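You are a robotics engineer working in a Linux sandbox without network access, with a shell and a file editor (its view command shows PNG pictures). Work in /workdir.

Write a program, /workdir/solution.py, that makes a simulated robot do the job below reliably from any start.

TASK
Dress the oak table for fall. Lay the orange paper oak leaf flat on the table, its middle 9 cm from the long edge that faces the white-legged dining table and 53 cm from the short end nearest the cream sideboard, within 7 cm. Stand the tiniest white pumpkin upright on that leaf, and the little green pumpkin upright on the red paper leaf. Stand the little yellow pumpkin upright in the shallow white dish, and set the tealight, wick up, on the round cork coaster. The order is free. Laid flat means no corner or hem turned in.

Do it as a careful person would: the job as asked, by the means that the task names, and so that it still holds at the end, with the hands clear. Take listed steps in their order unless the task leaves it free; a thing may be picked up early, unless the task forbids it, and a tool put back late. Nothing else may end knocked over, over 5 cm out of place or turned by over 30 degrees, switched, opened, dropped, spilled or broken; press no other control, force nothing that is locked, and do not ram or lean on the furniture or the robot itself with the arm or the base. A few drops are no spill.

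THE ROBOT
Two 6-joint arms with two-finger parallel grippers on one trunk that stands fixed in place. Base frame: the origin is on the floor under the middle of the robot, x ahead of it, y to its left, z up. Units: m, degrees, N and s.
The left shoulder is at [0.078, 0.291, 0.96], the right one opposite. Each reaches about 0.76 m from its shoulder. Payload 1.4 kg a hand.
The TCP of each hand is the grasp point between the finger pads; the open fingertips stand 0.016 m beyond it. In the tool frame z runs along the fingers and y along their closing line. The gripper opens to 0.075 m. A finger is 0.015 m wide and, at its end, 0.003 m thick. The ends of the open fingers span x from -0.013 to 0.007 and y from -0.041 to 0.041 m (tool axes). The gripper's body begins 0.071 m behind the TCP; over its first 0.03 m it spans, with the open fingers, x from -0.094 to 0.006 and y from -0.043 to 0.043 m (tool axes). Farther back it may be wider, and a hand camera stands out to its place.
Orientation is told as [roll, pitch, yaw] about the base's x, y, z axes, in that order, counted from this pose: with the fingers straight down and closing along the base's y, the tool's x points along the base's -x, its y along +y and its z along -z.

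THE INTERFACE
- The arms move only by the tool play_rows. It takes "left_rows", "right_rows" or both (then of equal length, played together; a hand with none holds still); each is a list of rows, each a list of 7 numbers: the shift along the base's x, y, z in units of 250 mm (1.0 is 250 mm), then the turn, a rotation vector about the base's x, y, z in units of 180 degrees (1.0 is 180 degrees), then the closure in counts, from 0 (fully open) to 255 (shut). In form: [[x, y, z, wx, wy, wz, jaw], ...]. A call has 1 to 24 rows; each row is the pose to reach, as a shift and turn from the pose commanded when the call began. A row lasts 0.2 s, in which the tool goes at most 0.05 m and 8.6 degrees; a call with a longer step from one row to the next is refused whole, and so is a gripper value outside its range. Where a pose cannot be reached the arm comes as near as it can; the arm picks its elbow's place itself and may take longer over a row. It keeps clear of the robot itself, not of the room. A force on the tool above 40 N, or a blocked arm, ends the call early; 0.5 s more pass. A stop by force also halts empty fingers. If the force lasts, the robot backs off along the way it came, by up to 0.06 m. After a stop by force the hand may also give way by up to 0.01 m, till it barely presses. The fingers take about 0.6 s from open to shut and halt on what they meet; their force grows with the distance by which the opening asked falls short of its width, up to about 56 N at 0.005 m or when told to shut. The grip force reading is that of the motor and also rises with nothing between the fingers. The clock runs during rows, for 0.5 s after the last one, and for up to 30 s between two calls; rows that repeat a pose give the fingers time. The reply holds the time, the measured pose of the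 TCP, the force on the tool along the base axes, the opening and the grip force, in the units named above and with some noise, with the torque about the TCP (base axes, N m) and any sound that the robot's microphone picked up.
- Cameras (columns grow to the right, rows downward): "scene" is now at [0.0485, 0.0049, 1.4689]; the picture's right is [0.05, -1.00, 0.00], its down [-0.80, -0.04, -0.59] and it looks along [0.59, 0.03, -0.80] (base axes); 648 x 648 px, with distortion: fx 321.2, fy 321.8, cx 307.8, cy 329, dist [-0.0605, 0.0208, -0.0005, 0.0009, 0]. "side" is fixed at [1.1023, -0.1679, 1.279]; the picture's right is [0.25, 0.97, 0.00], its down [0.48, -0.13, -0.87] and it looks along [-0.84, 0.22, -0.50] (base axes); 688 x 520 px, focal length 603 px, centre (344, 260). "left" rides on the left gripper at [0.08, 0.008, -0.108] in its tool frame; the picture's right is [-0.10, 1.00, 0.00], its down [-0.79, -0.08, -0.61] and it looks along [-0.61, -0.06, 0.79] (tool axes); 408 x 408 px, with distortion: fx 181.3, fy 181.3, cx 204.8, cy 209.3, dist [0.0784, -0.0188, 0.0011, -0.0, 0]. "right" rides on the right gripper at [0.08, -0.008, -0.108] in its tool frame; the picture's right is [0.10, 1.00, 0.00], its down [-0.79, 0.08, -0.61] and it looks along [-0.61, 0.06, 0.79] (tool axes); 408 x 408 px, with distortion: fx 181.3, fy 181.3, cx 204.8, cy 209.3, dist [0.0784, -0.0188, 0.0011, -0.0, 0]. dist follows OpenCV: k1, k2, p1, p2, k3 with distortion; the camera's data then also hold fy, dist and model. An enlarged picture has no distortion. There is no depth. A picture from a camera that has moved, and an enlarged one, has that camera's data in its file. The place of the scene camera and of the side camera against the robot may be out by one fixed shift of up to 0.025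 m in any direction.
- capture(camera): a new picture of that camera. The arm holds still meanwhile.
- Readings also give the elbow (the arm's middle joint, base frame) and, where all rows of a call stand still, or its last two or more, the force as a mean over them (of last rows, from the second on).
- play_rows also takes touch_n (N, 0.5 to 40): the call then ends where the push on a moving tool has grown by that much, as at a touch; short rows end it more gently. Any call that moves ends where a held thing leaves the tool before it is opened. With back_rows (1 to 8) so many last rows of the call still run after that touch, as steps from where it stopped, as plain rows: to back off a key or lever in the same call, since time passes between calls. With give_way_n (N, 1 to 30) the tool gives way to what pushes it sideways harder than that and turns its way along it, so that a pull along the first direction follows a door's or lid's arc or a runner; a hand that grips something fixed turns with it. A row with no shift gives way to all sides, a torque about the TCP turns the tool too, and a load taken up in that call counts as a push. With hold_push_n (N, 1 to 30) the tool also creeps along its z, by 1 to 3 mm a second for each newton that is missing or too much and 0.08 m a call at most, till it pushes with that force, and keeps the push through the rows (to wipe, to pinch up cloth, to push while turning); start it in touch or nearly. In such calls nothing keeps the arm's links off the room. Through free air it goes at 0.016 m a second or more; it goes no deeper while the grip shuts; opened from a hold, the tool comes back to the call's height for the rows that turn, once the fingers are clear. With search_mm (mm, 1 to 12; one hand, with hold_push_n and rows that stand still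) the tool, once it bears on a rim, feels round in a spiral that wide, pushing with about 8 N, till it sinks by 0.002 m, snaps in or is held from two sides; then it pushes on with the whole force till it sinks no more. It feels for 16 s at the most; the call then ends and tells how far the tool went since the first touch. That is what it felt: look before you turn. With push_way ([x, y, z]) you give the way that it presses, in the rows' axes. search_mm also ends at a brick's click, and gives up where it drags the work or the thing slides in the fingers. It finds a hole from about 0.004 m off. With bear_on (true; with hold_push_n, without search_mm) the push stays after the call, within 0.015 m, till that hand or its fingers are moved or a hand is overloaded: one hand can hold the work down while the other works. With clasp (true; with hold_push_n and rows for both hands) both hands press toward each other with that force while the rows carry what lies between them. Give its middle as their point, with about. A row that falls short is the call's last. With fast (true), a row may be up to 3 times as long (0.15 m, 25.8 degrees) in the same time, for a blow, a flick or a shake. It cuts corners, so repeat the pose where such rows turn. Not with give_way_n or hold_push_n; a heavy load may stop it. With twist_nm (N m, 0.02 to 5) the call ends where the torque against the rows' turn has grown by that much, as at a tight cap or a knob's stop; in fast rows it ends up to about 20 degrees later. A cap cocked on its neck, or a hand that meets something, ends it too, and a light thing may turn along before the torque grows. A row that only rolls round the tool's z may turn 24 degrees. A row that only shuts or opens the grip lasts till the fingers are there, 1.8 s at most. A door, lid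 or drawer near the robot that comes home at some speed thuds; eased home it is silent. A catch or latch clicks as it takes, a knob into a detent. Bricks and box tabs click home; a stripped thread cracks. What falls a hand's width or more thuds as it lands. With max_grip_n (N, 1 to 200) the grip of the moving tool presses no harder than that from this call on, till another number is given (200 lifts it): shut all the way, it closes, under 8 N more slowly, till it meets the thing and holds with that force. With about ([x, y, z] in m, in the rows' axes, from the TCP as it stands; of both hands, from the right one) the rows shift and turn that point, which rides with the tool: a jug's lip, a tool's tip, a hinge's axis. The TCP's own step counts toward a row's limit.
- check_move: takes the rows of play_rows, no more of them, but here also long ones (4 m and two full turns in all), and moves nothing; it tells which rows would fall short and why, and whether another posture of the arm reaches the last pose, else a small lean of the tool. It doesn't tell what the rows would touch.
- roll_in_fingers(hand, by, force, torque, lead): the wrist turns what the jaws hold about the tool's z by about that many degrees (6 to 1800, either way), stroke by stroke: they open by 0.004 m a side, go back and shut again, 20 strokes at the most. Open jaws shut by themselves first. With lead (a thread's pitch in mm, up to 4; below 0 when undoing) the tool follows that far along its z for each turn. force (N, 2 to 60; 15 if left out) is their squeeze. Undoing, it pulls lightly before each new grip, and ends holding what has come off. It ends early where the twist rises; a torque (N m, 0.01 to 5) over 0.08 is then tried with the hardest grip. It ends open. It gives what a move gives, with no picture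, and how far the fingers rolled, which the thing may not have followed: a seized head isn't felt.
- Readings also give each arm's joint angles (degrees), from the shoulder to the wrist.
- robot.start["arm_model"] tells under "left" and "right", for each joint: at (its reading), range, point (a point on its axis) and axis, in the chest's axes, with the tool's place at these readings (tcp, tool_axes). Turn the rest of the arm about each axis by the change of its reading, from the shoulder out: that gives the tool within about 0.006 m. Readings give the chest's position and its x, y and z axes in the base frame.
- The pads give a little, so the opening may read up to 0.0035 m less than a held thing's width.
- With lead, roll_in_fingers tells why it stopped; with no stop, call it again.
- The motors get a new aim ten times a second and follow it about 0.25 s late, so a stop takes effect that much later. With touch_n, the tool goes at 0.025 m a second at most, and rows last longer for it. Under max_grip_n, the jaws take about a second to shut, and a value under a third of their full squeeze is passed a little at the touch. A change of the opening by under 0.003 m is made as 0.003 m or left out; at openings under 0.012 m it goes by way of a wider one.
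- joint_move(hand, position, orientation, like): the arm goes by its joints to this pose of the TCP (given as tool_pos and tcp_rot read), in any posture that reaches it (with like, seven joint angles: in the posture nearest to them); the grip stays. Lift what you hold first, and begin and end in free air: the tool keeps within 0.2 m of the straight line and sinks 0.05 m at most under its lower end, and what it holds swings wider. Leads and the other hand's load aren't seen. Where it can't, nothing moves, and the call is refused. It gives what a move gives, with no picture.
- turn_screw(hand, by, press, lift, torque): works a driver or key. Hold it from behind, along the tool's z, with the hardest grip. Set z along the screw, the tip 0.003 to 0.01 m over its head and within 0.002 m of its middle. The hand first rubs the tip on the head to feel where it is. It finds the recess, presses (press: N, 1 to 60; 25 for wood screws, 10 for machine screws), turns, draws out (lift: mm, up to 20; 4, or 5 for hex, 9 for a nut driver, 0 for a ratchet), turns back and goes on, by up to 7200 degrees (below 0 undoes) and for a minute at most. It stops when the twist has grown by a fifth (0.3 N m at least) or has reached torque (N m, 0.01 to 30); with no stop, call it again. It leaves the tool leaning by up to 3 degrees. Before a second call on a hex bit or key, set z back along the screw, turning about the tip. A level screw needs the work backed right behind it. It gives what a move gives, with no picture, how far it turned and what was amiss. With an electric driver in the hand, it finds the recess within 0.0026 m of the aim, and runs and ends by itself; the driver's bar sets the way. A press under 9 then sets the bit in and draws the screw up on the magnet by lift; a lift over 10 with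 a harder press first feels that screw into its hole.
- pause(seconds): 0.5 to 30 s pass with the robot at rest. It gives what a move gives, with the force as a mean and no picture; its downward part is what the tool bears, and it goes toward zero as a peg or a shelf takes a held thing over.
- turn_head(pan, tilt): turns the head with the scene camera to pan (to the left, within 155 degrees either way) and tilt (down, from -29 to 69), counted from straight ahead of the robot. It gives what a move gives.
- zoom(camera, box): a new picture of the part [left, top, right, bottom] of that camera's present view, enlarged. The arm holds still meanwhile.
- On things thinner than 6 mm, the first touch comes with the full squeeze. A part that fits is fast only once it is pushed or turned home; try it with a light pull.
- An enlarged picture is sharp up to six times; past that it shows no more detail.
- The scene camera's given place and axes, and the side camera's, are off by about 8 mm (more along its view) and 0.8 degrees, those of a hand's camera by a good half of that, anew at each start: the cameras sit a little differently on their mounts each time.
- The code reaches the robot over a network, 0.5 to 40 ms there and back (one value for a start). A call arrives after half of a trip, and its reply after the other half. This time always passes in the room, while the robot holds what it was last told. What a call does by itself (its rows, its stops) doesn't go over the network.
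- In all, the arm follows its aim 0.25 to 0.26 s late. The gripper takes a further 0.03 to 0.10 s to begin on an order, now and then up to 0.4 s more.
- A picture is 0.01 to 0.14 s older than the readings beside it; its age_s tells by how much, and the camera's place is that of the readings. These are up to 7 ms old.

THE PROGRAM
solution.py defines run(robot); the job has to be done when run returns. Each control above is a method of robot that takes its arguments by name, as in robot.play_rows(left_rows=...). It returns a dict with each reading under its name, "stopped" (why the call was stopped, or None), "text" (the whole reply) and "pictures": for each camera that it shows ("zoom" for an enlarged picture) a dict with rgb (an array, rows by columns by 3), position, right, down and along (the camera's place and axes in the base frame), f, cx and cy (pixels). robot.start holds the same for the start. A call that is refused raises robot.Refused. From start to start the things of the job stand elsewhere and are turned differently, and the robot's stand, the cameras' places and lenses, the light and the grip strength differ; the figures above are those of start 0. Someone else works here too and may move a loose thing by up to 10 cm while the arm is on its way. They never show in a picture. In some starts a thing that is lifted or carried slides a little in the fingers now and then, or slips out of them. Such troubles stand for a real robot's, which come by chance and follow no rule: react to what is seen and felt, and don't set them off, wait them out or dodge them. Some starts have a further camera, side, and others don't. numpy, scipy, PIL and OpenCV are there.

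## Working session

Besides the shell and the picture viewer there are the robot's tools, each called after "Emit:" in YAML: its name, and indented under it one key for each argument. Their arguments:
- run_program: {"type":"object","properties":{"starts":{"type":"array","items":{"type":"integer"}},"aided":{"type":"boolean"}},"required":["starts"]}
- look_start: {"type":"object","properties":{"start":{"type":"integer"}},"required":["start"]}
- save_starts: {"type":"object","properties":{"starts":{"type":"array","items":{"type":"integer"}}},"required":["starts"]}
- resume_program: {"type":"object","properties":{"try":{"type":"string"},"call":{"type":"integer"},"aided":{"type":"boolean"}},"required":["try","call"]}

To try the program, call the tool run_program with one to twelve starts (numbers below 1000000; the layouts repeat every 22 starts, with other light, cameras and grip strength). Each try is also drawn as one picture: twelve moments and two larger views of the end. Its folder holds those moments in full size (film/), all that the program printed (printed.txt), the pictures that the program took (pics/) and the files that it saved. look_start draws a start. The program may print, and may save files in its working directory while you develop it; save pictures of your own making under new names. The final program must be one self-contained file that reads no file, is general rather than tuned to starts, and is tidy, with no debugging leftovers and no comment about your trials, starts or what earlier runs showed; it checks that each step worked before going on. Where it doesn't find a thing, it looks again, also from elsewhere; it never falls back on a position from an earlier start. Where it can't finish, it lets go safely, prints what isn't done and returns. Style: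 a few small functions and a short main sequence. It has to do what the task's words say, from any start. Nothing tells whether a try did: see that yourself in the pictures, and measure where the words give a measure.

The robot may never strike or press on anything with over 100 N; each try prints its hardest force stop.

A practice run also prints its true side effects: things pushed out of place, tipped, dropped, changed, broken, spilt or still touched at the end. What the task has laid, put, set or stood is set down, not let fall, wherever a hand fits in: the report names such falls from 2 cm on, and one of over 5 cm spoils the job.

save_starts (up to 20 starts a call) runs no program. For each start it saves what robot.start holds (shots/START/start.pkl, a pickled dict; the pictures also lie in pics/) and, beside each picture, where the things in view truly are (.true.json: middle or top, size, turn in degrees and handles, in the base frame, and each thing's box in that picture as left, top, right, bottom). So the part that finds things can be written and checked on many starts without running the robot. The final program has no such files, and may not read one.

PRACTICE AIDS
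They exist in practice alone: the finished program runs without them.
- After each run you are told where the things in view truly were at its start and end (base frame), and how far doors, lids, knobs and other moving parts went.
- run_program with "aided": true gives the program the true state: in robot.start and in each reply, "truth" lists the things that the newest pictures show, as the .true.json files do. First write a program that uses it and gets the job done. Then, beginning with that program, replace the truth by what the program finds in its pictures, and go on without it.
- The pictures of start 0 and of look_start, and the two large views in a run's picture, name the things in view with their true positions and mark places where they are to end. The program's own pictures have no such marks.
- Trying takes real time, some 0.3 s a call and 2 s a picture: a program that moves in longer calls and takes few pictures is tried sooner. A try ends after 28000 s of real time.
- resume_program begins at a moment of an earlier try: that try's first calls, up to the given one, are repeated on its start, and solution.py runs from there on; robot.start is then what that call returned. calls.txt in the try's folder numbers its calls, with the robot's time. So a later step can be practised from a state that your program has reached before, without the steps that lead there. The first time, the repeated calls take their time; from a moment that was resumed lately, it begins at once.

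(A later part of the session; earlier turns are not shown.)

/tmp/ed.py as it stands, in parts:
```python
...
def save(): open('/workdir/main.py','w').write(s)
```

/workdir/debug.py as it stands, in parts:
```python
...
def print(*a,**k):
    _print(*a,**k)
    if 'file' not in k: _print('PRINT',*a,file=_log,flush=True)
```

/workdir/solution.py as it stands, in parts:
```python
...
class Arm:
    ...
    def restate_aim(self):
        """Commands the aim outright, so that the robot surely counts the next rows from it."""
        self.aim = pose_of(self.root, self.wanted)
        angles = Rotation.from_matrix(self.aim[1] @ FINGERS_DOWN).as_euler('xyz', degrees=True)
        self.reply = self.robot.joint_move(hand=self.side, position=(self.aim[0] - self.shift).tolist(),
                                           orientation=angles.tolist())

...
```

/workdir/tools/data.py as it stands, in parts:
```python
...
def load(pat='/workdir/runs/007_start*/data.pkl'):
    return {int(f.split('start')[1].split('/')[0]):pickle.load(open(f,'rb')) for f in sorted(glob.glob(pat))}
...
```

Emit:
run_program:
  starts: [211,212,213,214,215,216,217,218,219,220,221]

```text
start 211: the program ran to its end; ended at 325 s after 210 calls; force stops 0; side effects: none; picture: runs/050_start211/film.png
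truly, at the start (base frame, m): paper oak leaf middle [0.375, -0.299, 0.78], its own corners [[0.459, -0.343, 0.78], [0.354, -0.233, 0.78], [0.31, -0.3, 0.78], [0.398, -0.361, 0.78]], 100% lying open; table edge near the pumpkin candle top [0.37, -0.12, 0.78], turned -180.0 degrees; tiny white pumpkin middle [0.493, -0.047, 0.806], turned -178.0 degrees; tealight middle [0.613, -0.129, 0.788], turned -125.0 degrees; coaster top [0.61, 0.05, 0.786], turned -180.0 degrees; little green pumpkin middle [0.601, 0.173, 0.813], turned -118.0 degrees; red paper leaf middle [0.565, 0.29, 0.78], its own corners [[0.658, 0.31, 0.78], [0.506, 0.325, 0.78], [0.518, 0.246, 0.78], [0.622, 0.257, 0.78]], 100% lying open; little yellow pumpkin middle [0.407, 0.365, 0.811], turned 142.0 degrees; candle dish top [0.38, 0.17, 0.786], turned -180.0 degrees; white candle dish middle [0.38, 0.17, 0.79], turned -180.0 degrees; coaster middle [0.61, 0.05, 0.783], turned -180.0 degrees; brown carved bookend middle [0.554, -0.327, 0.878], turned -180.0 degrees
truly, at the end (base frame, m): paper oak leaf middle [0.386, -0.117, 0.78], its own corners [[0.47, -0.162, 0.78], [0.366, -0.052, 0.78], [0.322, -0.119, 0.78], [0.409, -0.179, 0.78]], 100% lying open; table edge near the pumpkin candle top [0.37, -0.12, 0.78], turned -180.0 degrees; tiny white pumpkin middle [0.387, -0.117, 0.806], turned -169.0 degrees; tealight middle [0.611, 0.048, 0.794], turned -109.0 degrees; coaster top [0.61, 0.05, 0.786], turned 180.0 degrees; little green pumpkin middle [0.568, 0.287, 0.813], turned -107.0 degrees; red paper leaf middle [0.566, 0.29, 0.78], its own corners [[0.659, 0.31, 0.78], [0.507, 0.325, 0.78], [0.519, 0.246, 0.78], [0.622, 0.257, 0.78]], 100% lying open; little yellow pumpkin middle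 [0.385, 0.17, 0.817], turned 119.0 degrees; candle dish top [0.38, 0.17, 0.786], turned -180.0 degrees
The table is dressed.

start 212: the program ran to its end; ended at 322 s after 210 calls; force stops 0; side effects: none; picture: runs/050_start212/film.png
truly, at the start (base frame, m): paper oak leaf middle [0.374, -0.399, 0.78], its own corners [[0.459, -0.443, 0.78], [0.354, -0.333, 0.78], [0.31, -0.401, 0.78], [0.398, -0.461, 0.78]], 100% lying open; table edge near the pumpkin candle top [0.37, -0.22, 0.78], turned 180.0 degrees; tiny white pumpkin middle [0.522, -0.17, 0.806], turned -167.0 degrees; tealight middle [0.699, -0.277, 0.788], turned 133.0 degrees; coaster top [0.61, -0.05, 0.786], turned 180.0 degrees; little green pumpkin middle [0.561, 0.061, 0.813], turned -19.0 degrees; red paper leaf middle [0.565, 0.19, 0.78], its own corners [[0.658, 0.21, 0.78], [0.506, 0.225, 0.78], [0.518, 0.146, 0.78], [0.622, 0.156, 0.78]], 100% lying open; little yellow pumpkin middle [0.41, 0.219, 0.811], turned -60.0 degrees; candle dish top [0.38, 0.07, 0.786], turned 180.0 degrees; white candle dish middle [0.38, 0.07, 0.79], turned 180.0 degrees; brown carved bookend middle [0.554, -0.428, 0.878], turned 180.0 degrees; blue pumpkin lid middle [0.345, -0.58, 0.822], turned 144.0 degrees; coaster middle [0.61, -0.05, 0.783], turned 180.0 degrees; thin coverless book middle [0.557, -0.561, 0.865], turned 180.0 degrees
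truly, at the end (base frame, m): paper oak leaf middle [0.382, -0.23, 0.78], its own corners [[0.466, -0.276, 0.78], [0.363, -0.164, 0.78], [0.318, -0.231, 0.78], [0.405, -0.293, 0.78]], 100% lying open; table edge near the pumpkin candle top [0.37, -0.22, 0.78], turned 180.0 degrees; tiny white pumpkin middle [0.389, -0.226, 0.806], turned -171.0 degrees; tealight middle [0.616, -0.051, 0.794], turned 176.0 degrees; coaster top [0.61, -0.05, 0.786], turned 180.0 degrees; little green pumpkin middle [0.568, 0.186, 0.813], turned -16.0 degrees; red paper leaf middle [0.566, 0.19, 0.78], its own corners [[0.659, 0.21, 0.78], [0.507, 0.224, 0.78], [0.519, 0.145, 0.78], [0.623, 0.156, 0.78]], 100% lying open; little yellow pumpkin middle [0.382, 0.053, 0.817], turned -82.0 degrees; candle dish top [0.38, 0.07, 0.786], turned 180.0 degrees
truly, parts that move: lighter trigger slides from 0 (shut) to 9 (open) mm: -0 at the start, -0 to -0 on the way, -0 at the end
The table is dressed.

start 213: the program ran to its end; ended at 394 s after 236 calls; force stops 0; side effects: none; picture: runs/050_start213/film.png
truly, at the start (base frame, m): paper oak leaf middle [0.474, -0.299, 0.78], its own corners [[0.559, -0.343, 0.78], [0.454, -0.233, 0.78], [0.41, -0.301, 0.78], [0.498, -0.361, 0.78]], 100% lying open; table edge near the pumpkin candle top [0.47, -0.12, 0.78], turned 180.0 degrees; tiny white pumpkin middle [0.655, 0.168, 0.806], turned -59.0 degrees; tealight middle [0.661, -0.108, 0.788], turned 143.0 degrees; coaster top [0.71, 0.05, 0.786], turned 180.0 degrees; little green pumpkin middle [0.761, 0.162, 0.813], turned 138.0 degrees; red paper leaf middle [0.665, 0.29, 0.78], its own corners [[0.758, 0.31, 0.78], [0.606, 0.325, 0.78], [0.618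, 0.246, 0.78], [0.722, 0.256, 0.78]], 100% lying open; little yellow pumpkin middle [0.461, 0.335, 0.811], turned -107.0 degrees; candle dish top [0.48, 0.17, 0.786], turned 180.0 degrees; white candle dish middle [0.48, 0.17, 0.79], turned 180.0 degrees
truly, at the end (base frame, m): paper oak leaf middle [0.477, -0.123, 0.78], its own corners [[0.561, -0.167, 0.78], [0.457, -0.057, 0.78], [0.413, -0.125, 0.78], [0.5, -0.185, 0.78]], 100% lying open; table edge near the pumpkin candle top [0.47, -0.12, 0.78], turned 180.0 degrees; tiny white pumpkin middle [0.483, -0.123, 0.807], turned -92.0 degrees; tealight middle [0.687, 0.033, 0.794], turned 152.0 degrees; coaster top [0.71, 0.05, 0.786], turned 180.0 degrees; little green pumpkin middle [0.666, 0.284, 0.813], turned 127.0 degrees; red paper leaf middle [0.665, 0.287, 0.78], its own corners [[0.756, 0.315, 0.78], [0.603, 0.317, 0.78], [0.622, 0.239, 0.78], [0.724, 0.259, 0.78]], 100% lying open; little yellow pumpkin middle [0.479, 0.166, 0.817], turned -132.0 degrees; candle dish top [0.48, 0.17, 0.786], turned 180.0 degrees
truly, parts that move: lighter gas slider slides from 0 (shut) to 12 (open) mm: 0 at the start, 0 to 0 on the way, 0 at the end
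Trouble: the left arm stopped in row 5 (left hand): the held thing left the tool; the commanded pose is now the measured one
The table is dressed.

start 214: the program ran to its end; ended at 359 s after 223 calls; force stops 0; side effects: none; picture: runs/050_start214/film.png
truly, at the start (base frame, m): paper oak leaf middle [0.374, -0.299, 0.78], its own corners [[0.459, -0.343, 0.78], [0.354, -0.233, 0.78], [0.31, -0.301, 0.78], [0.398, -0.361, 0.78]], 100% lying open; table edge near the pumpkin candle top [0.37, -0.12, 0.78], turned 180.0 degrees; tiny white pumpkin middle [0.506, -0.075, 0.806], turned -11.0 degrees; tealight middle [0.607, -0.119, 0.788], turned 40.0 degrees; coaster top [0.61, 0.05, 0.786], turned 180.0 degrees; little green pumpkin middle [0.64, 0.161, 0.813], turned 136.0 degrees; red paper leaf middle [0.565, 0.29, 0.78], its own corners [[0.658, 0.31, 0.78], [0.506, 0.325, 0.78], [0.518, 0.246, 0.78], [0.622, 0.256, 0.78]], 100% lying open; little yellow pumpkin middle [0.399, 0.309, 0.811], turned -46.0 degrees; candle dish top [0.38, 0.17, 0.786], turned 180.0 degrees; white candle dish middle [0.38, 0.17, 0.79], turned 180.0 degrees; brown carved bookend middle [0.554, -0.328, 0.878], turned 180.0 degrees; coaster middle [0.61, 0.05, 0.783], turned 180.0 degrees; blue pumpkin lid middle [0.345, -0.48, 0.822], turned 144.0 degrees; thin coverless book middle [0.557, -0.461, 0.865], turned 180.0 degrees
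truly, at the end (base frame, m): paper oak leaf middle [0.377, -0.113, 0.78], its own corners [[0.46, -0.158, 0.78], [0.357, -0.047, 0.78], [0.312, -0.114, 0.78], [0.399, -0.175, 0.78]], 100% lying open; table edge near the pumpkin candle top [0.37, -0.12, 0.78], turned 180.0 degrees; tiny white pumpkin middle [0.38, -0.114, 0.806], turned -2.0 degrees; tealight middle [0.604, 0.045, 0.794], turned 46.0 degrees; coaster top [0.61, 0.05, 0.786], turned 180.0 degrees; little green pumpkin middle [0.567, 0.288, 0.813], turned 174.0 degrees; red paper leaf middle [0.57, 0.297, 0.78], its own corners [[0.662, 0.321, 0.78], [0.51, 0.329, 0.78], [0.526, 0.25, 0.78], [0.628, 0.266, 0.78]], 100% lying open; little yellow pumpkin middle [0.383, 0.175, 0.817], turned -98.0 degrees; candle dish top [0.381, 0.172, 0.786], turned -180.0 degrees
truly, parts that move: lighter trigger slides from 0 (shut) to 9 (open) mm: -0 at the start, -0 to -0 on the way, -0 at the end; lighter gas slider slides from 0 (shut) to 12 (open) mm: 0 at the start, 0 to 0 on the way, 0 at the end
Trouble: the tealight is not where it was thought to be
The table is dressed.

start 215: the program ran to its end; ended at 354 s after 227 calls; force stops 0; side effects: none; picture: runs/050_start215/film.png
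truly, at the start (base frame, m): paper oak leaf middle [0.374, -0.399, 0.78], its own corners [[0.459, -0.443, 0.78], [0.354, -0.333, 0.78], [0.31, -0.401, 0.78], [0.398, -0.461, 0.78]], 100% lying open; table edge near the pumpkin candle top [0.37, -0.22, 0.78], turned 180.0 degrees; tiny white pumpkin middle [0.416, -0.094, 0.806], turned -13.0 degrees; tealight middle [0.516, -0.136, 0.788], turned 24.0 degrees; coaster top [0.61, -0.05, 0.786], turned 180.0 degrees; little green pumpkin middle [0.59, 0.066, 0.813], turned -29.0 degrees; red paper leaf middle [0.565, 0.19, 0.78], its own corners [[0.658, 0.21, 0.78], [0.506, 0.225, 0.78], [0.518, 0.146, 0.78], [0.622, 0.156, 0.78]], 100% lying open; little yellow pumpkin middle [0.338, 0.255, 0.811], turned -64.0 degrees; candle dish top [0.38, 0.07, 0.786], turned 180.0 degrees; white candle dish middle [0.38, 0.07, 0.79], turned 180.0 degrees; brown carved bookend middle [0.554, -0.428, 0.878], turned 180.0 degrees; coaster middle [0.61, -0.05, 0.783], turned 180.0 degrees; blue pumpkin lid middle [0.345, -0.58, 0.822], turned 144.0 degrees
truly, at the end (base frame, m): paper oak leaf middle [0.388, -0.238, 0.78], its own corners [[0.472, -0.283, 0.78], [0.368, -0.173, 0.78], [0.324, -0.24, 0.78], [0.411, -0.301, 0.78]], 100% lying open; table edge near the pumpkin candle top [0.37, -0.22, 0.78], turned 180.0 degrees; tiny white pumpkin middle [0.383, -0.234, 0.806], turned -35.0 degrees; tealight middle [0.612, -0.054, 0.794], turned 38.0 degrees; coaster top [0.61, -0.05, 0.786], turned 180.0 degrees; little green pumpkin middle [0.574, 0.186, 0.813], turned -18.0 degrees; red paper leaf middle [0.566, 0.19, 0.78], its own corners [[0.659, 0.21, 0.78], [0.507, 0.224, 0.78], [0.519, 0.145, 0.78], [0.623, 0.156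, 0.78]], 100% lying open; little yellow pumpkin middle [0.378, 0.07, 0.817], turned -32.0 degrees; candle dish top [0.38, 0.07, 0.786], turned 180.0 degrees
truly, parts that move: lighter trigger slides from 0 (shut) to 9 (open) mm: -0 at the start, -0 to -0 on the way, -0 at the end
Trouble: the tealight is not where it was thought to be
The table is dressed.

start 216: the program ran to its end; ended at 346 s after 217 calls; force stops 0; side effects: none; picture: runs/050_start216/film.png
truly, at the start (base frame, m): paper oak leaf middle [0.424, -0.349, 0.78], its own corners [[0.509, -0.393, 0.78], [0.404, -0.283, 0.78], [0.36, -0.351, 0.78], [0.448, -0.411, 0.78]], 100% lying open; table edge near the pumpkin candle top [0.42, -0.17, 0.78], turned 180.0 degrees; tiny white pumpkin middle [0.495, -0.023, 0.806], turned 156.0 degrees; tealight middle [0.665, -0.105, 0.788], turned -6.0 degrees; coaster top [0.66, 0.0, 0.786], turned 180.0 degrees; little green pumpkin middle [0.624, 0.112, 0.813], turned 6.0 degrees; red paper leaf middle [0.615, 0.24, 0.78], its own corners [[0.708, 0.26, 0.78], [0.556, 0.275, 0.78], [0.568, 0.196, 0.78], [0.672, 0.206, 0.78]], 100% lying open; little yellow pumpkin middle [0.43, 0.293, 0.811], turned -42.0 degrees; candle dish top [0.43, 0.12, 0.786], turned 180.0 degrees; white candle dish middle [0.43, 0.12, 0.79], turned 180.0 degrees; brown carved bookend middle [0.604, -0.378, 0.878], turned 180.0 degrees; blue pumpkin lid middle [0.395, -0.53, 0.822], turned 144.0 degrees
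truly, at the end (base frame, m): paper oak leaf middle [0.426, -0.166, 0.78], its own corners [[0.509, -0.211, 0.78], [0.407, -0.1, 0.78], [0.362, -0.167, 0.78], [0.448, -0.228, 0.78]], 100% lying open; table edge near the pumpkin candle top [0.42, -0.17, 0.78], turned 180.0 degrees; tiny white pumpkin middle [0.425, -0.167, 0.806], turned 141.0 degrees; tealight middle [0.661, 0.005, 0.794], turned 11.0 degrees; coaster top [0.66, 0.0, 0.786], turned 180.0 degrees; little green pumpkin middle [0.618, 0.229, 0.813], turned 26.0 degrees; red paper leaf middle [0.616, 0.24, 0.78], its own corners [[0.709, 0.26, 0.78], [0.557, 0.274, 0.78], [0.569, 0.195, 0.78], [0.673, 0.206, 0.78]], 100% lying open; little yellow pumpkin middle [0.433, 0.116, 0.817], turned -65.0 degrees; candle dish top [0.43, 0.12, 0.786], turned 180.0 degrees
truly, parts that move: lighter trigger slides from 0 (shut) to 9 (open) mm: -0 at the start, -0 to -0 on the way, -0 at the end; lighter gas slider slides from 0 (shut) to 12 (open) mm: 0 at the start, 0 to 0 on the way, 0 at the end
The table is dressed.

start 217: the program ran to its end; ended at 274 s after 208 calls; force stops 0; side effects: none; picture: runs/050_start217/film.png
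truly, at the start (base frame, m): paper oak leaf middle [0.617, 0.054, 0.78], its own corners [[0.708, 0.082, 0.78], [0.557, 0.086, 0.78], [0.573, 0.007, 0.78], [0.678, 0.026, 0.78]], 100% lying open; table edge near the pumpkin candle top [0.488, 0.177, 0.78], turned -135.0 degrees; tiny white pumpkin middle [0.448, 0.344, 0.806], turned 104.0 degrees; tealight middle [0.507, 0.296, 0.788], turned -57.0 degrees; coaster top [0.537, 0.467, 0.786], turned -135.0 degrees; little green pumpkin middle [0.498, 0.594, 0.813], turned -25.0 degrees; red paper leaf middle [0.336, 0.605, 0.78], its own corners [[0.388, 0.685, 0.78], [0.27, 0.588, 0.78], [0.334, 0.54, 0.78], [0.4, 0.621, 0.78]], 100% lying open; little yellow pumpkin middle [0.203, 0.523, 0.811], turned -37.0 degrees; candle dish top [0.29, 0.389, 0.786], turned -135.0 degrees; white candle dish middle [0.29, 0.389, 0.79], turned -135.0 degrees; coaster middle [0.537, 0.467, 0.783], turned -135.0 degrees; blue pumpkin lid middle [0.725, -0.095, 0.822], turned -171.0 degrees
truly, at the end (base frame, m): paper oak leaf middle [0.492, 0.181, 0.78], its own corners [[0.583, 0.21, 0.78], [0.432, 0.213, 0.78], [0.448, 0.135, 0.78], [0.553, 0.154, 0.78]], 100% lying open; table edge near the pumpkin candle top [0.488, 0.177, 0.78], turned -135.0 degrees; tiny white pumpkin middle [0.49, 0.177, 0.806], turned 120.0 degrees; tealight middle [0.54, 0.47, 0.794], turned -17.0 degrees; coaster top [0.537, 0.467, 0.786], turned -135.0 degrees; little green pumpkin middle [0.344, 0.609, 0.813], turned -11.0 degrees; red paper leaf middle [0.336, 0.605, 0.78], its own corners [[0.388, 0.685, 0.78], [0.27, 0.588, 0.78], [0.334, 0.54, 0.78], [0.4, 0.621, 0.78]], 100% lying open; little yellow pumpkin middle [0.29, 0.386, 0.817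], turned -74.0 degrees; candle dish top [0.29, 0.389, 0.786], turned -135.0 degrees
truly, parts that move: lighter gas slider slides from 0 (shut) to 12 (open) mm: 0 at the start, 0 to 0 on the way, 0 at the end
The table is dressed.

start 218: the program ran to its end; ended at 383 s after 240 calls; force stops 0; side effects: none; picture: runs/050_start218/film.png
truly, at the start (base frame, m): paper oak leaf middle [0.475, -0.349, 0.78], its own corners [[0.559, -0.393, 0.78], [0.454, -0.283, 0.78], [0.41, -0.35, 0.78], [0.498, -0.411, 0.78]], 100% lying open; table edge near the pumpkin candle top [0.47, -0.17, 0.78], turned -180.0 degrees; tiny white pumpkin middle [0.488, -0.006, 0.806], turned -7.0 degrees; tealight middle [0.672, -0.108, 0.788], turned 161.0 degrees; coaster top [0.71, 0.0, 0.786], turned -180.0 degrees; little green pumpkin middle [0.752, 0.125, 0.813], turned 70.0 degrees; red paper leaf middle [0.665, 0.24, 0.78], its own corners [[0.758, 0.26, 0.78], [0.606, 0.275, 0.78], [0.618, 0.196, 0.78], [0.722, 0.207, 0.78]], 100% lying open; little yellow pumpkin middle [0.493, 0.293, 0.811], turned 136.0 degrees; candle dish top [0.48, 0.12, 0.786], turned -180.0 degrees; white candle dish middle [0.48, 0.12, 0.79], turned -180.0 degrees
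truly, at the end (base frame, m): paper oak leaf middle [0.477, -0.178, 0.78], its own corners [[0.561, -0.223, 0.78], [0.458, -0.112, 0.78], [0.413, -0.179, 0.78], [0.5, -0.24, 0.78]], 100% lying open; table edge near the pumpkin candle top [0.47, -0.17, 0.78], turned -180.0 degrees; tiny white pumpkin middle [0.478, -0.177, 0.806], turned -74.0 degrees; tealight middle [0.701, -0.013, 0.794], turned -178.0 degrees; coaster top [0.71, 0.0, 0.786], turned 180.0 degrees; little green pumpkin middle [0.673, 0.234, 0.813], turned 73.0 degrees; red paper leaf middle [0.67, 0.235, 0.78], its own corners [[0.763, 0.256, 0.78], [0.611, 0.269, 0.78], [0.624, 0.19, 0.78], [0.727, 0.203, 0.78]], 100% lying open; little yellow pumpkin middle [0.481, 0.12, 0.817], turned 114.0 degrees; candle dish top [0.48, 0.12, 0.786], turned -180.0 degrees
truly, parts that move: lighter trigger slides from 0 (shut) to 9 (open) mm: -0 at the start, -0 to -0 on the way, -0 at the end; lighter gas slider slides from 0 (shut) to 12 (open) mm: 0 at the start, 0 to 0 on the way, 0 at the end
Trouble: the tealight is not where it was thought to be
The table is dressed.

start 219: the program ran to its end; ended at 451 s after 288 calls; force stops 0; side effects: none; picture: runs/050_start219/film.png
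truly, at the start (base frame, m): paper oak leaf middle [0.424, -0.349, 0.78], its own corners [[0.509, -0.393, 0.78], [0.404, -0.283, 0.78], [0.36, -0.351, 0.78], [0.448, -0.411, 0.78]], 100% lying open; table edge near the pumpkin candle top [0.42, -0.17, 0.78], turned 180.0 degrees; tiny white pumpkin middle [0.444, -0.092, 0.806], turned 48.0 degrees; tealight middle [0.524, -0.199, 0.788], turned -11.0 degrees; coaster top [0.66, 0.0, 0.786], turned 180.0 degrees; little green pumpkin middle [0.605, 0.121, 0.813], turned -4.0 degrees; red paper leaf middle [0.615, 0.24, 0.78], its own corners [[0.708, 0.26, 0.78], [0.556, 0.275, 0.78], [0.568, 0.196, 0.78], [0.672, 0.206, 0.78]], 100% lying open; little yellow pumpkin middle [0.458, 0.279, 0.811], turned 85.0 degrees; candle dish top [0.43, 0.12, 0.786], turned 180.0 degrees; white candle dish middle [0.43, 0.12, 0.79], turned 180.0 degrees; coaster middle [0.66, 0.0, 0.783], turned 180.0 degrees; brown carved bookend middle [0.604, -0.378, 0.878], turned 180.0 degrees
truly, at the end (base frame, m): paper oak leaf middle [0.433, -0.212, 0.78], its own corners [[0.518, -0.255, 0.78], [0.412, -0.146, 0.78], [0.369, -0.214, 0.78], [0.457, -0.274, 0.78]], 100% lying open; table edge near the pumpkin candle top [0.42, -0.17, 0.78], turned 180.0 degrees; tiny white pumpkin middle [0.435, -0.213, 0.806], turned 37.0 degrees; tealight middle [0.663, -0.005, 0.794], turned 35.0 degrees; coaster top [0.66, 0.0, 0.786], turned 180.0 degrees; little green pumpkin middle [0.624, 0.236, 0.813], turned 8.0 degrees; red paper leaf middle [0.615, 0.24, 0.78], its own corners [[0.708, 0.26, 0.78], [0.556, 0.274, 0.78], [0.568, 0.195, 0.78], [0.672, 0.206, 0.78]], 100% lying open; little yellow pumpkin middle [0.433, 0.119, 0.817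], turned 139.0 degrees; candle dish top [0.429, 0.117, 0.786], turned 179.0 degrees
truly, parts that move: lighter gas slider slides from 0 (shut) to 12 (open) mm: 0 at the start, 0 to 0 on the way, 0 at the end
Trouble: the white pumpkin is not where it was thought to be
Trouble: the left arm stopped in row 7 (left hand): the held thing left the tool; the commanded pose is now the measured one
The table is dressed.

start 220: the program ran to its end; ended at 335 s after 211 calls; force stops 0; side effects: none; picture: runs/050_start220/film.png
truly, at the start (base frame, m): paper oak leaf middle [0.424, -0.299, 0.78], its own corners [[0.509, -0.343, 0.78], [0.404, -0.233, 0.78], [0.36, -0.301, 0.78], [0.448, -0.361, 0.78]], 100% lying open; table edge near the pumpkin candle top [0.42, -0.12, 0.78], turned 180.0 degrees; tiny white pumpkin middle [0.453, 0.013, 0.806], turned -94.0 degrees; tealight middle [0.683, -0.103, 0.788], turned -140.0 degrees; coaster top [0.66, 0.05, 0.786], turned 180.0 degrees; little green pumpkin middle [0.675, 0.156, 0.813], turned 115.0 degrees; red paper leaf middle [0.615, 0.29, 0.78], its own corners [[0.708, 0.31, 0.78], [0.556, 0.325, 0.78], [0.568, 0.246, 0.78], [0.672, 0.256, 0.78]], 100% lying open; little yellow pumpkin middle [0.447, 0.357, 0.811], turned 5.0 degrees; candle dish top [0.43, 0.17, 0.786], turned 180.0 degrees; white candle dish middle [0.43, 0.17, 0.79], turned 180.0 degrees; coaster middle [0.66, 0.05, 0.783], turned 180.0 degrees
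truly, at the end (base frame, m): paper oak leaf middle [0.434, -0.121, 0.78], its own corners [[0.517, -0.166, 0.78], [0.415, -0.055, 0.78], [0.37, -0.122, 0.78], [0.456, -0.183, 0.78]], 100% lying open; table edge near the pumpkin candle top [0.42, -0.12, 0.78], turned 180.0 degrees; tiny white pumpkin middle [0.436, -0.12, 0.806], turned -107.0 degrees; tealight middle [0.663, 0.048, 0.794], turned -127.0 degrees; coaster top [0.662, 0.051, 0.786], turned 180.0 degrees; little green pumpkin middle [0.622, 0.287, 0.813], turned 138.0 degrees; red paper leaf middle [0.619, 0.29, 0.78], its own corners [[0.712, 0.309, 0.78], [0.56, 0.324, 0.78], [0.572, 0.245, 0.78], [0.676, 0.256, 0.78]], 100% lying open; little yellow pumpkin middle [0.431, 0.172, 0.817], turned -22.0 degrees; candle dish top [0.43, 0.17, 0.786], turned 180.0 degrees
truly, parts that move: lighter trigger slides from 0 (shut) to 9 (open) mm: -0 at the start, -0 to -0 on the way, -0 at the end
The table is dressed.

start 221: the program ran to its end; ended at 365 s after 228 calls; force stops 0; side effects: none; picture: runs/050_start221/film.png
truly, at the start (base frame, m): paper oak leaf middle [0.374, -0.299, 0.78], its own corners [[0.459, -0.343, 0.78], [0.354, -0.233, 0.78], [0.31, -0.301, 0.78], [0.398, -0.361, 0.78]], 100% lying open; table edge near the pumpkin candle top [0.37, -0.12, 0.78], turned 180.0 degrees; tiny white pumpkin middle [0.43, 0.045, 0.806], turned 81.0 degrees; tealight middle [0.451, -0.039, 0.788], turned -91.0 degrees; coaster top [0.61, 0.05, 0.786], turned 180.0 degrees; little green pumpkin middle [0.526, 0.158, 0.813], turned -32.0 degrees; red paper leaf middle [0.565, 0.29, 0.78], its own corners [[0.658, 0.31, 0.78], [0.506, 0.325, 0.78], [0.518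, 0.246, 0.78], [0.622, 0.256, 0.78]], 100% lying open; little yellow pumpkin middle [0.377, 0.367, 0.811], turned -40.0 degrees; candle dish top [0.38, 0.17, 0.786], turned 180.0 degrees; white candle dish middle [0.38, 0.17, 0.79], turned 180.0 degrees; coaster middle [0.61, 0.05, 0.783], turned 180.0 degrees; brown carved bookend middle [0.554, -0.328, 0.878], turned 180.0 degrees
truly, at the end (base frame, m): paper oak leaf middle [0.384, -0.127, 0.78], its own corners [[0.468, -0.171, 0.78], [0.363, -0.062, 0.78], [0.32, -0.13, 0.78], [0.408, -0.189, 0.78]], 100% lying open; table edge near the pumpkin candle top [0.37, -0.12, 0.78], turned 180.0 degrees; tiny white pumpkin middle [0.382, -0.132, 0.806], turned 59.0 degrees; tealight middle [0.61, 0.045, 0.794], turned -65.0 degrees; coaster top [0.61, 0.05, 0.786], turned 180.0 degrees; little green pumpkin middle [0.564, 0.287, 0.813], turned -25.0 degrees; red paper leaf middle [0.566, 0.29, 0.78], its own corners [[0.659, 0.31, 0.78], [0.507, 0.325, 0.78], [0.519, 0.246, 0.78], [0.623, 0.257, 0.78]], 100% lying open; little yellow pumpkin middle [0.382, 0.166, 0.817], turned -95.0 degrees; candle dish top [0.38, 0.17, 0.786], turned 180.0 degrees
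Trouble: the green pumpkin is not where it was thought to be
The table is dressed.
```

```bash
cd /workdir; md5sum solution.py main.py; ls runs | tail -12; ls runs/050_start213 runs/050_start213/film; ls runs/050_start213/pics | tail -12; for s in 211 212 213 214 215 216 217 218 219 220 221; do echo "== $s"; cat runs/050_start$s/printed.txt; done
```

```text
048bb4fc397387d58b786afcb1ba9de2  solution.py
048bb4fc397387d58b786afcb1ba9de2  main.py
049_start205
050_start211
050_start212
050_start213
050_start214
050_start215
050_start216
050_start217
050_start218
050_start219
050_start220
050_start221
runs/050_start213:
calls.txt
film
film.png
pics
printed.txt
solution.py

runs/050_start213/film:
00_0s.png
01_18s.png
02_49s.png
03_69s.png
04_88s.png
05_116s.png
06_144s.png
07_183s.png
08_218s.png
09_256s.png
10_334s.png
11_394s.png
252_zoom.json
252_zoom.png
267_zoom.json
267_zoom.png
269_zoom.json
269_zoom.png
270_zoom.json
270_zoom.png
271_zoom.json
271_zoom.png
272_zoom.json
272_zoom.png
== 211
The table is dressed.
== 212
The table is dressed.
== 213
Trouble: the left arm stopped in row 5 (left hand): the held thing left the tool; the commanded pose is now the measured one
The table is dressed.
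== 214
Trouble: the tealight is not where it was thought to be
The table is dressed.
== 215
Trouble: the tealight is not where it was thought to be
The table is dressed.
== 216
The table is dressed.
== 217
The table is dressed.
== 218
Trouble: the tealight is not where it was thought to be
The table is dressed.
== 219
Trouble: the white pumpkin is not where it was thought to be
Trouble: the left arm stopped in row 7 (left hand): the held thing left the tool; the commanded pose is now the measured one
The table is dressed.
== 220
The table is dressed.
== 221
Trouble: the green pumpkin is not where it was thought to be
The table is dressed.
```

View /workdir/runs/050_start213/film.png

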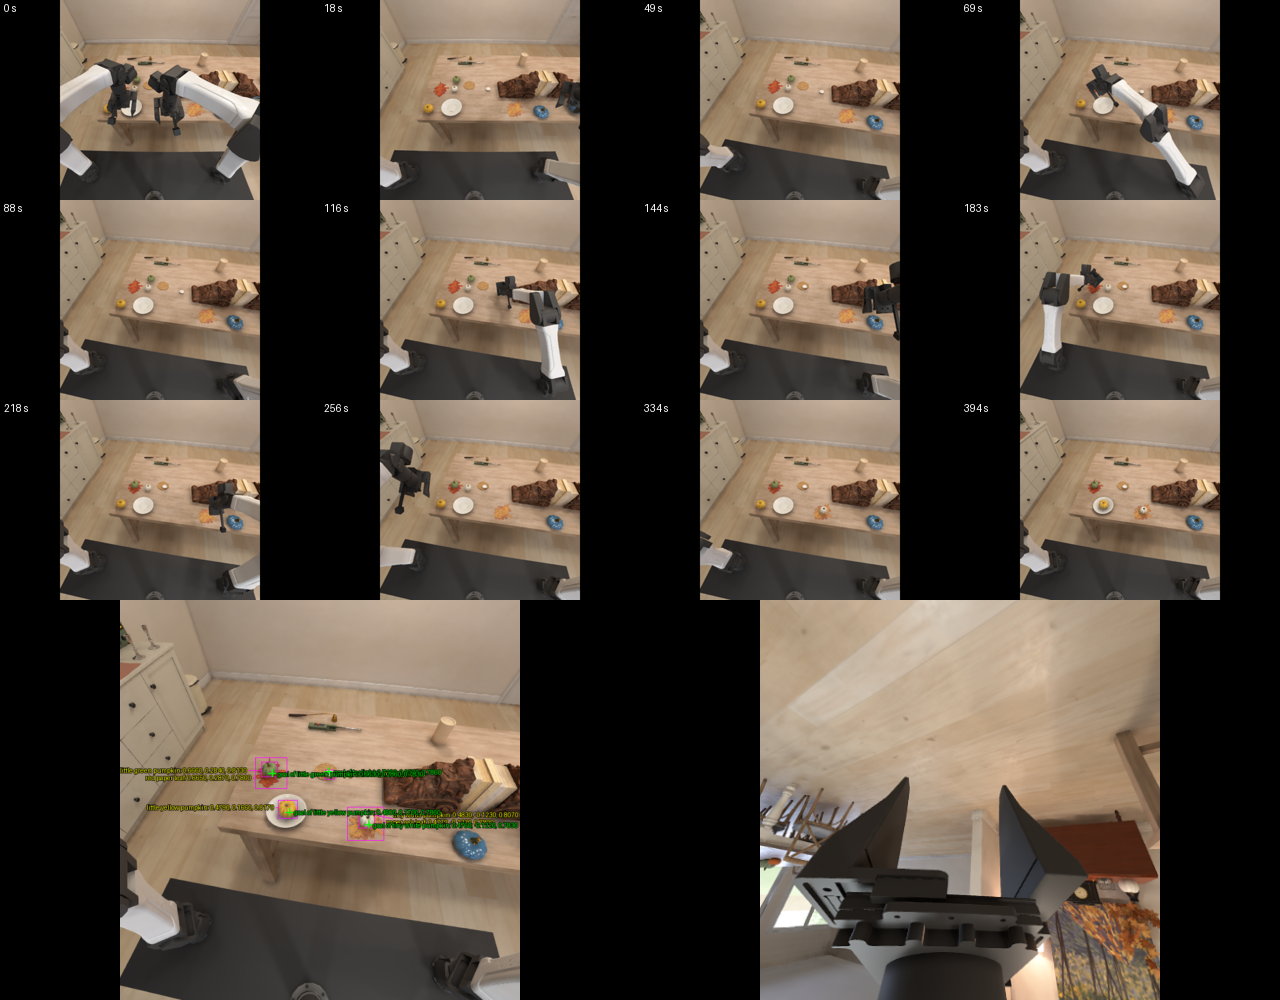

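```bash
cd /workdir; cat > /tmp/ends.py <<'EOF'
import glob, json, re, numpy as np, cv2
from PIL import Image
tea={211:(.611,.048),212:(.616,-.051),213:(.687,.033),214:(.604,.045),215:(.612,-.054),216:(.661,.005),217:(.54,.47),218:(.701,-.013),219:(.663,-.005),220:(.663,.048),221:(.61,.045)}
rows=[]
for s,xy in tea.items():
    fs=sorted(glob.glob(f'runs/050_start{s}/pics/*_zoom.png'),key=lambda f:int(re.search(r'(\d+)_zoom',f)[1]))
    tiles=[cv2.resize(np.array(Image.open(f).convert('RGB')),(200,200),interpolation=cv2.INTER_AREA) for f in fs[-3:]]
    best=None
    for f in fs[-6:-3]:
        j=json.load(open(f[:-4]+'.json')); im=np.array(Image.open(f).convert('RGB'))
        loc=np.array([j['right'],j['down'],j['along']])@(np.array([*xy,.8])-j['position'])
        px=np.array([j['cx'],j['cy']])+j['f']*loc[:2]/loc[2]; h=j['f']*.08/loc[2]
        if abs(j['position'][2]-1.47)<.15 and (px>h).all() and (px<im.shape[0]-h).all() and (best is None or h>=best[0]): best=(h,px,im)
    h,px,im=best; x,y=px.astype(int); h=int(h)
    tiles.append(cv2.resize(im[y-h:y+h,x-h:x+h],(200,200),interpolation=cv2.INTER_CUBIC))
    row=np.hstack(tiles).copy(); cv2.putText(row,str(s),(3,16),0,.55,(0,0,255),2); rows.append(row)
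rows.append(np.zeros_like(rows[0]))
Image.fromarray(np.hstack([np.vstack(rows[:6]),np.vstack(rows[6:])])).save('view/ends_050.png')
EOF
python3 /tmp/ends.py; for s in 213 219; do echo == $s; cmp runs/050_start$s/solution.py solution.py; grep -n -i -B1 -A2 "left the tool\|thud" runs/050_start$s/calls.txt | cut -c1-220; done; head -3 runs/050_start213/calls.txt | cut -c1-200
```

```text
== 213
== 219
1 5.4 s play_rows
2 7.0 s play_rows
3 7.7 s joint_move
```

View /workdir/view/ends_050.png

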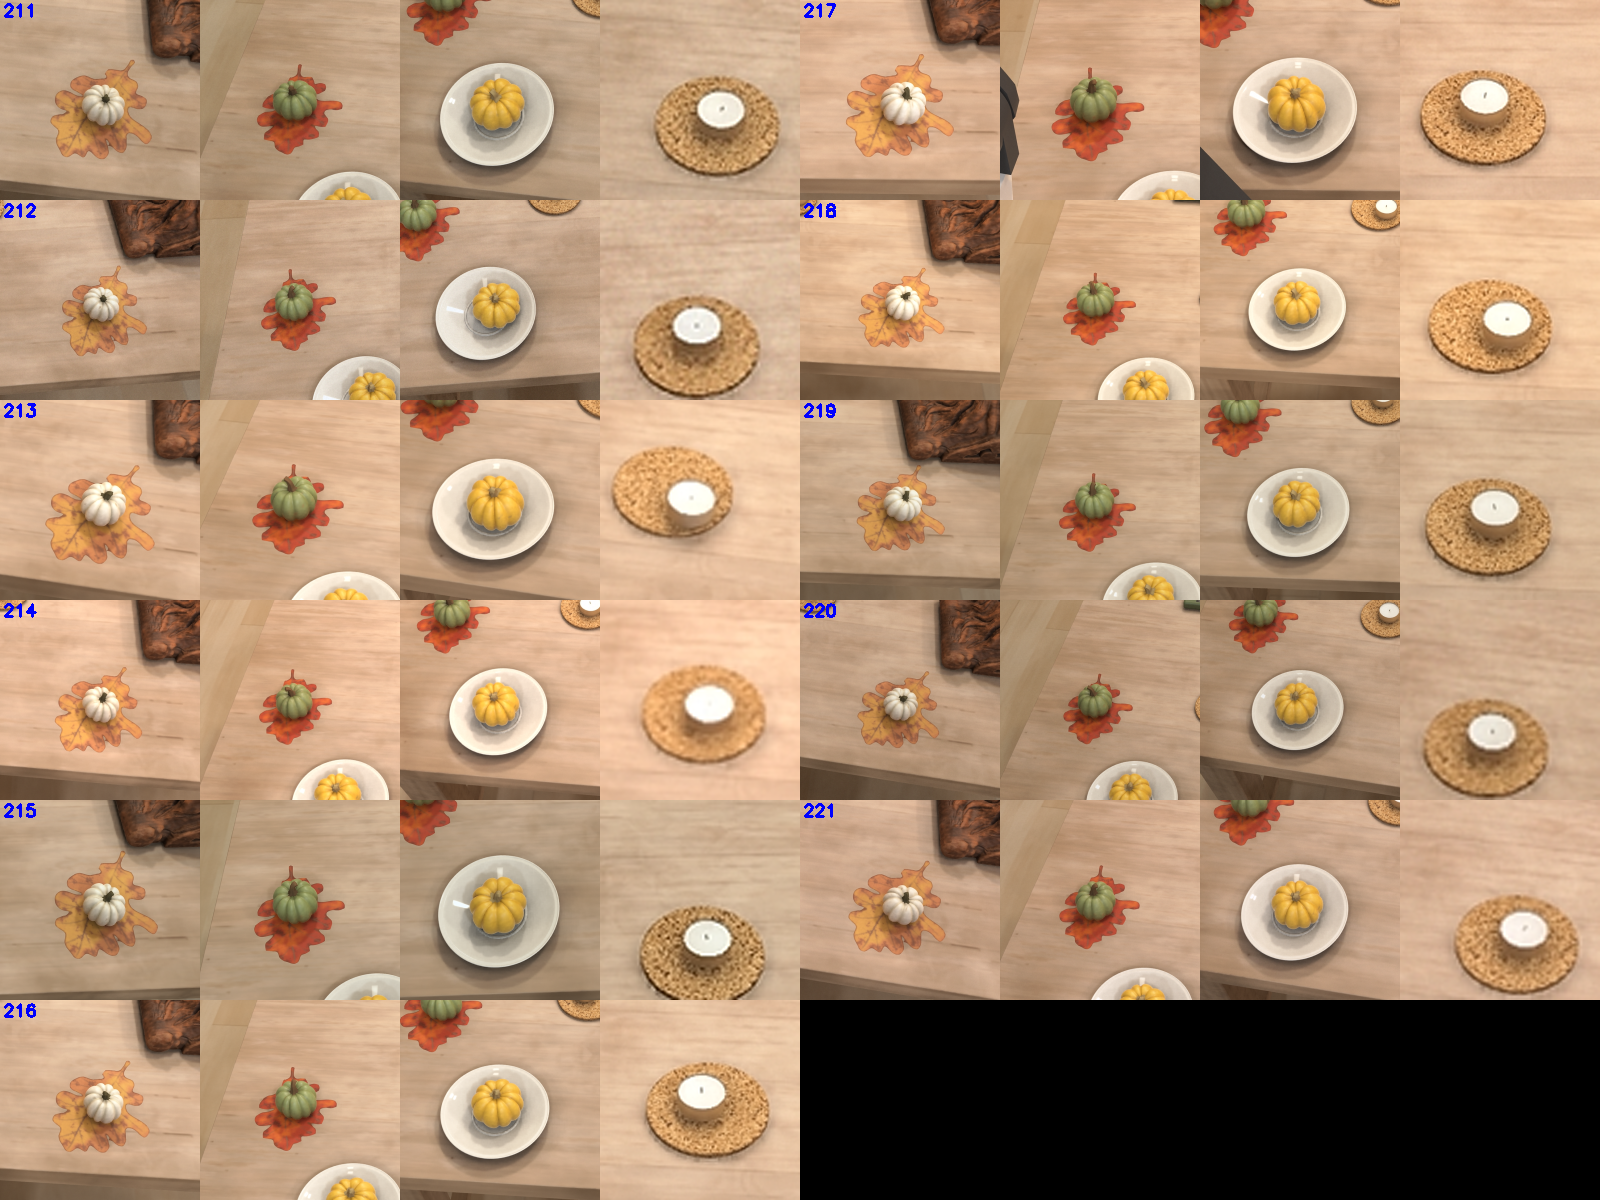

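```bash
cd /workdir; for d in runs/046_start* runs/050_start*; do cmp -s $d/solution.py solution.py || echo "differs: $d"; done; ls -d runs/046_start* runs/050_start* | wc -l; grep -nE "\bopen\(|pickle|truth|np\.load|imread|imwrite|TODO|debug" solution.py; grep -n "print(" solution.py; grep -H "" runs/046_start*/printed.txt | grep -v "is dressed" | cut -c1-170; python3 -c "
import numpy as np
d={211:(.386-.37,-.117+.12),212:(.012,-.01),213:(.007,-.003),214:(.007,.007),215:(.018,-.018),216:(.006,.004),217:(.004,.004),218:(.007,-.008),219:(.013,-.042),220:(.014,-.001),221:(.014,-.007)}
print({k:round(100*float(np.hypot(*v)),1) for k,v in d.items()})"
```

```text
22
1180:        print(f'Trouble: {trouble}')
1195:    print(f'Not in place: {", ".join(left)}.' if left else 'The table is dressed.')
runs/046_start203/printed.txt:Trouble: the tealight is not where it was thought to be
runs/046_start205/printed.txt:Trouble: the left arm stopped in row 7 (left hand): the held thing left the tool; the commanded pose is now the measured one
runs/046_start205/printed.txt:Not in place: yellow pumpkin.
runs/046_start208/printed.txt:Trouble: the left arm stopped in row 10 (left hand): the held thing left the tool; the commanded pose is now the measured one
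runs/046_start208/printed.txt:Not in place: tealight.
{211: 1.6, 212: 1.6, 213: 0.8, 214: 1.0, 215: 2.5, 216: 0.7, 217: 0.6, 218: 1.1, 219: 4.4, 220: 1.4, 221: 1.6}
```

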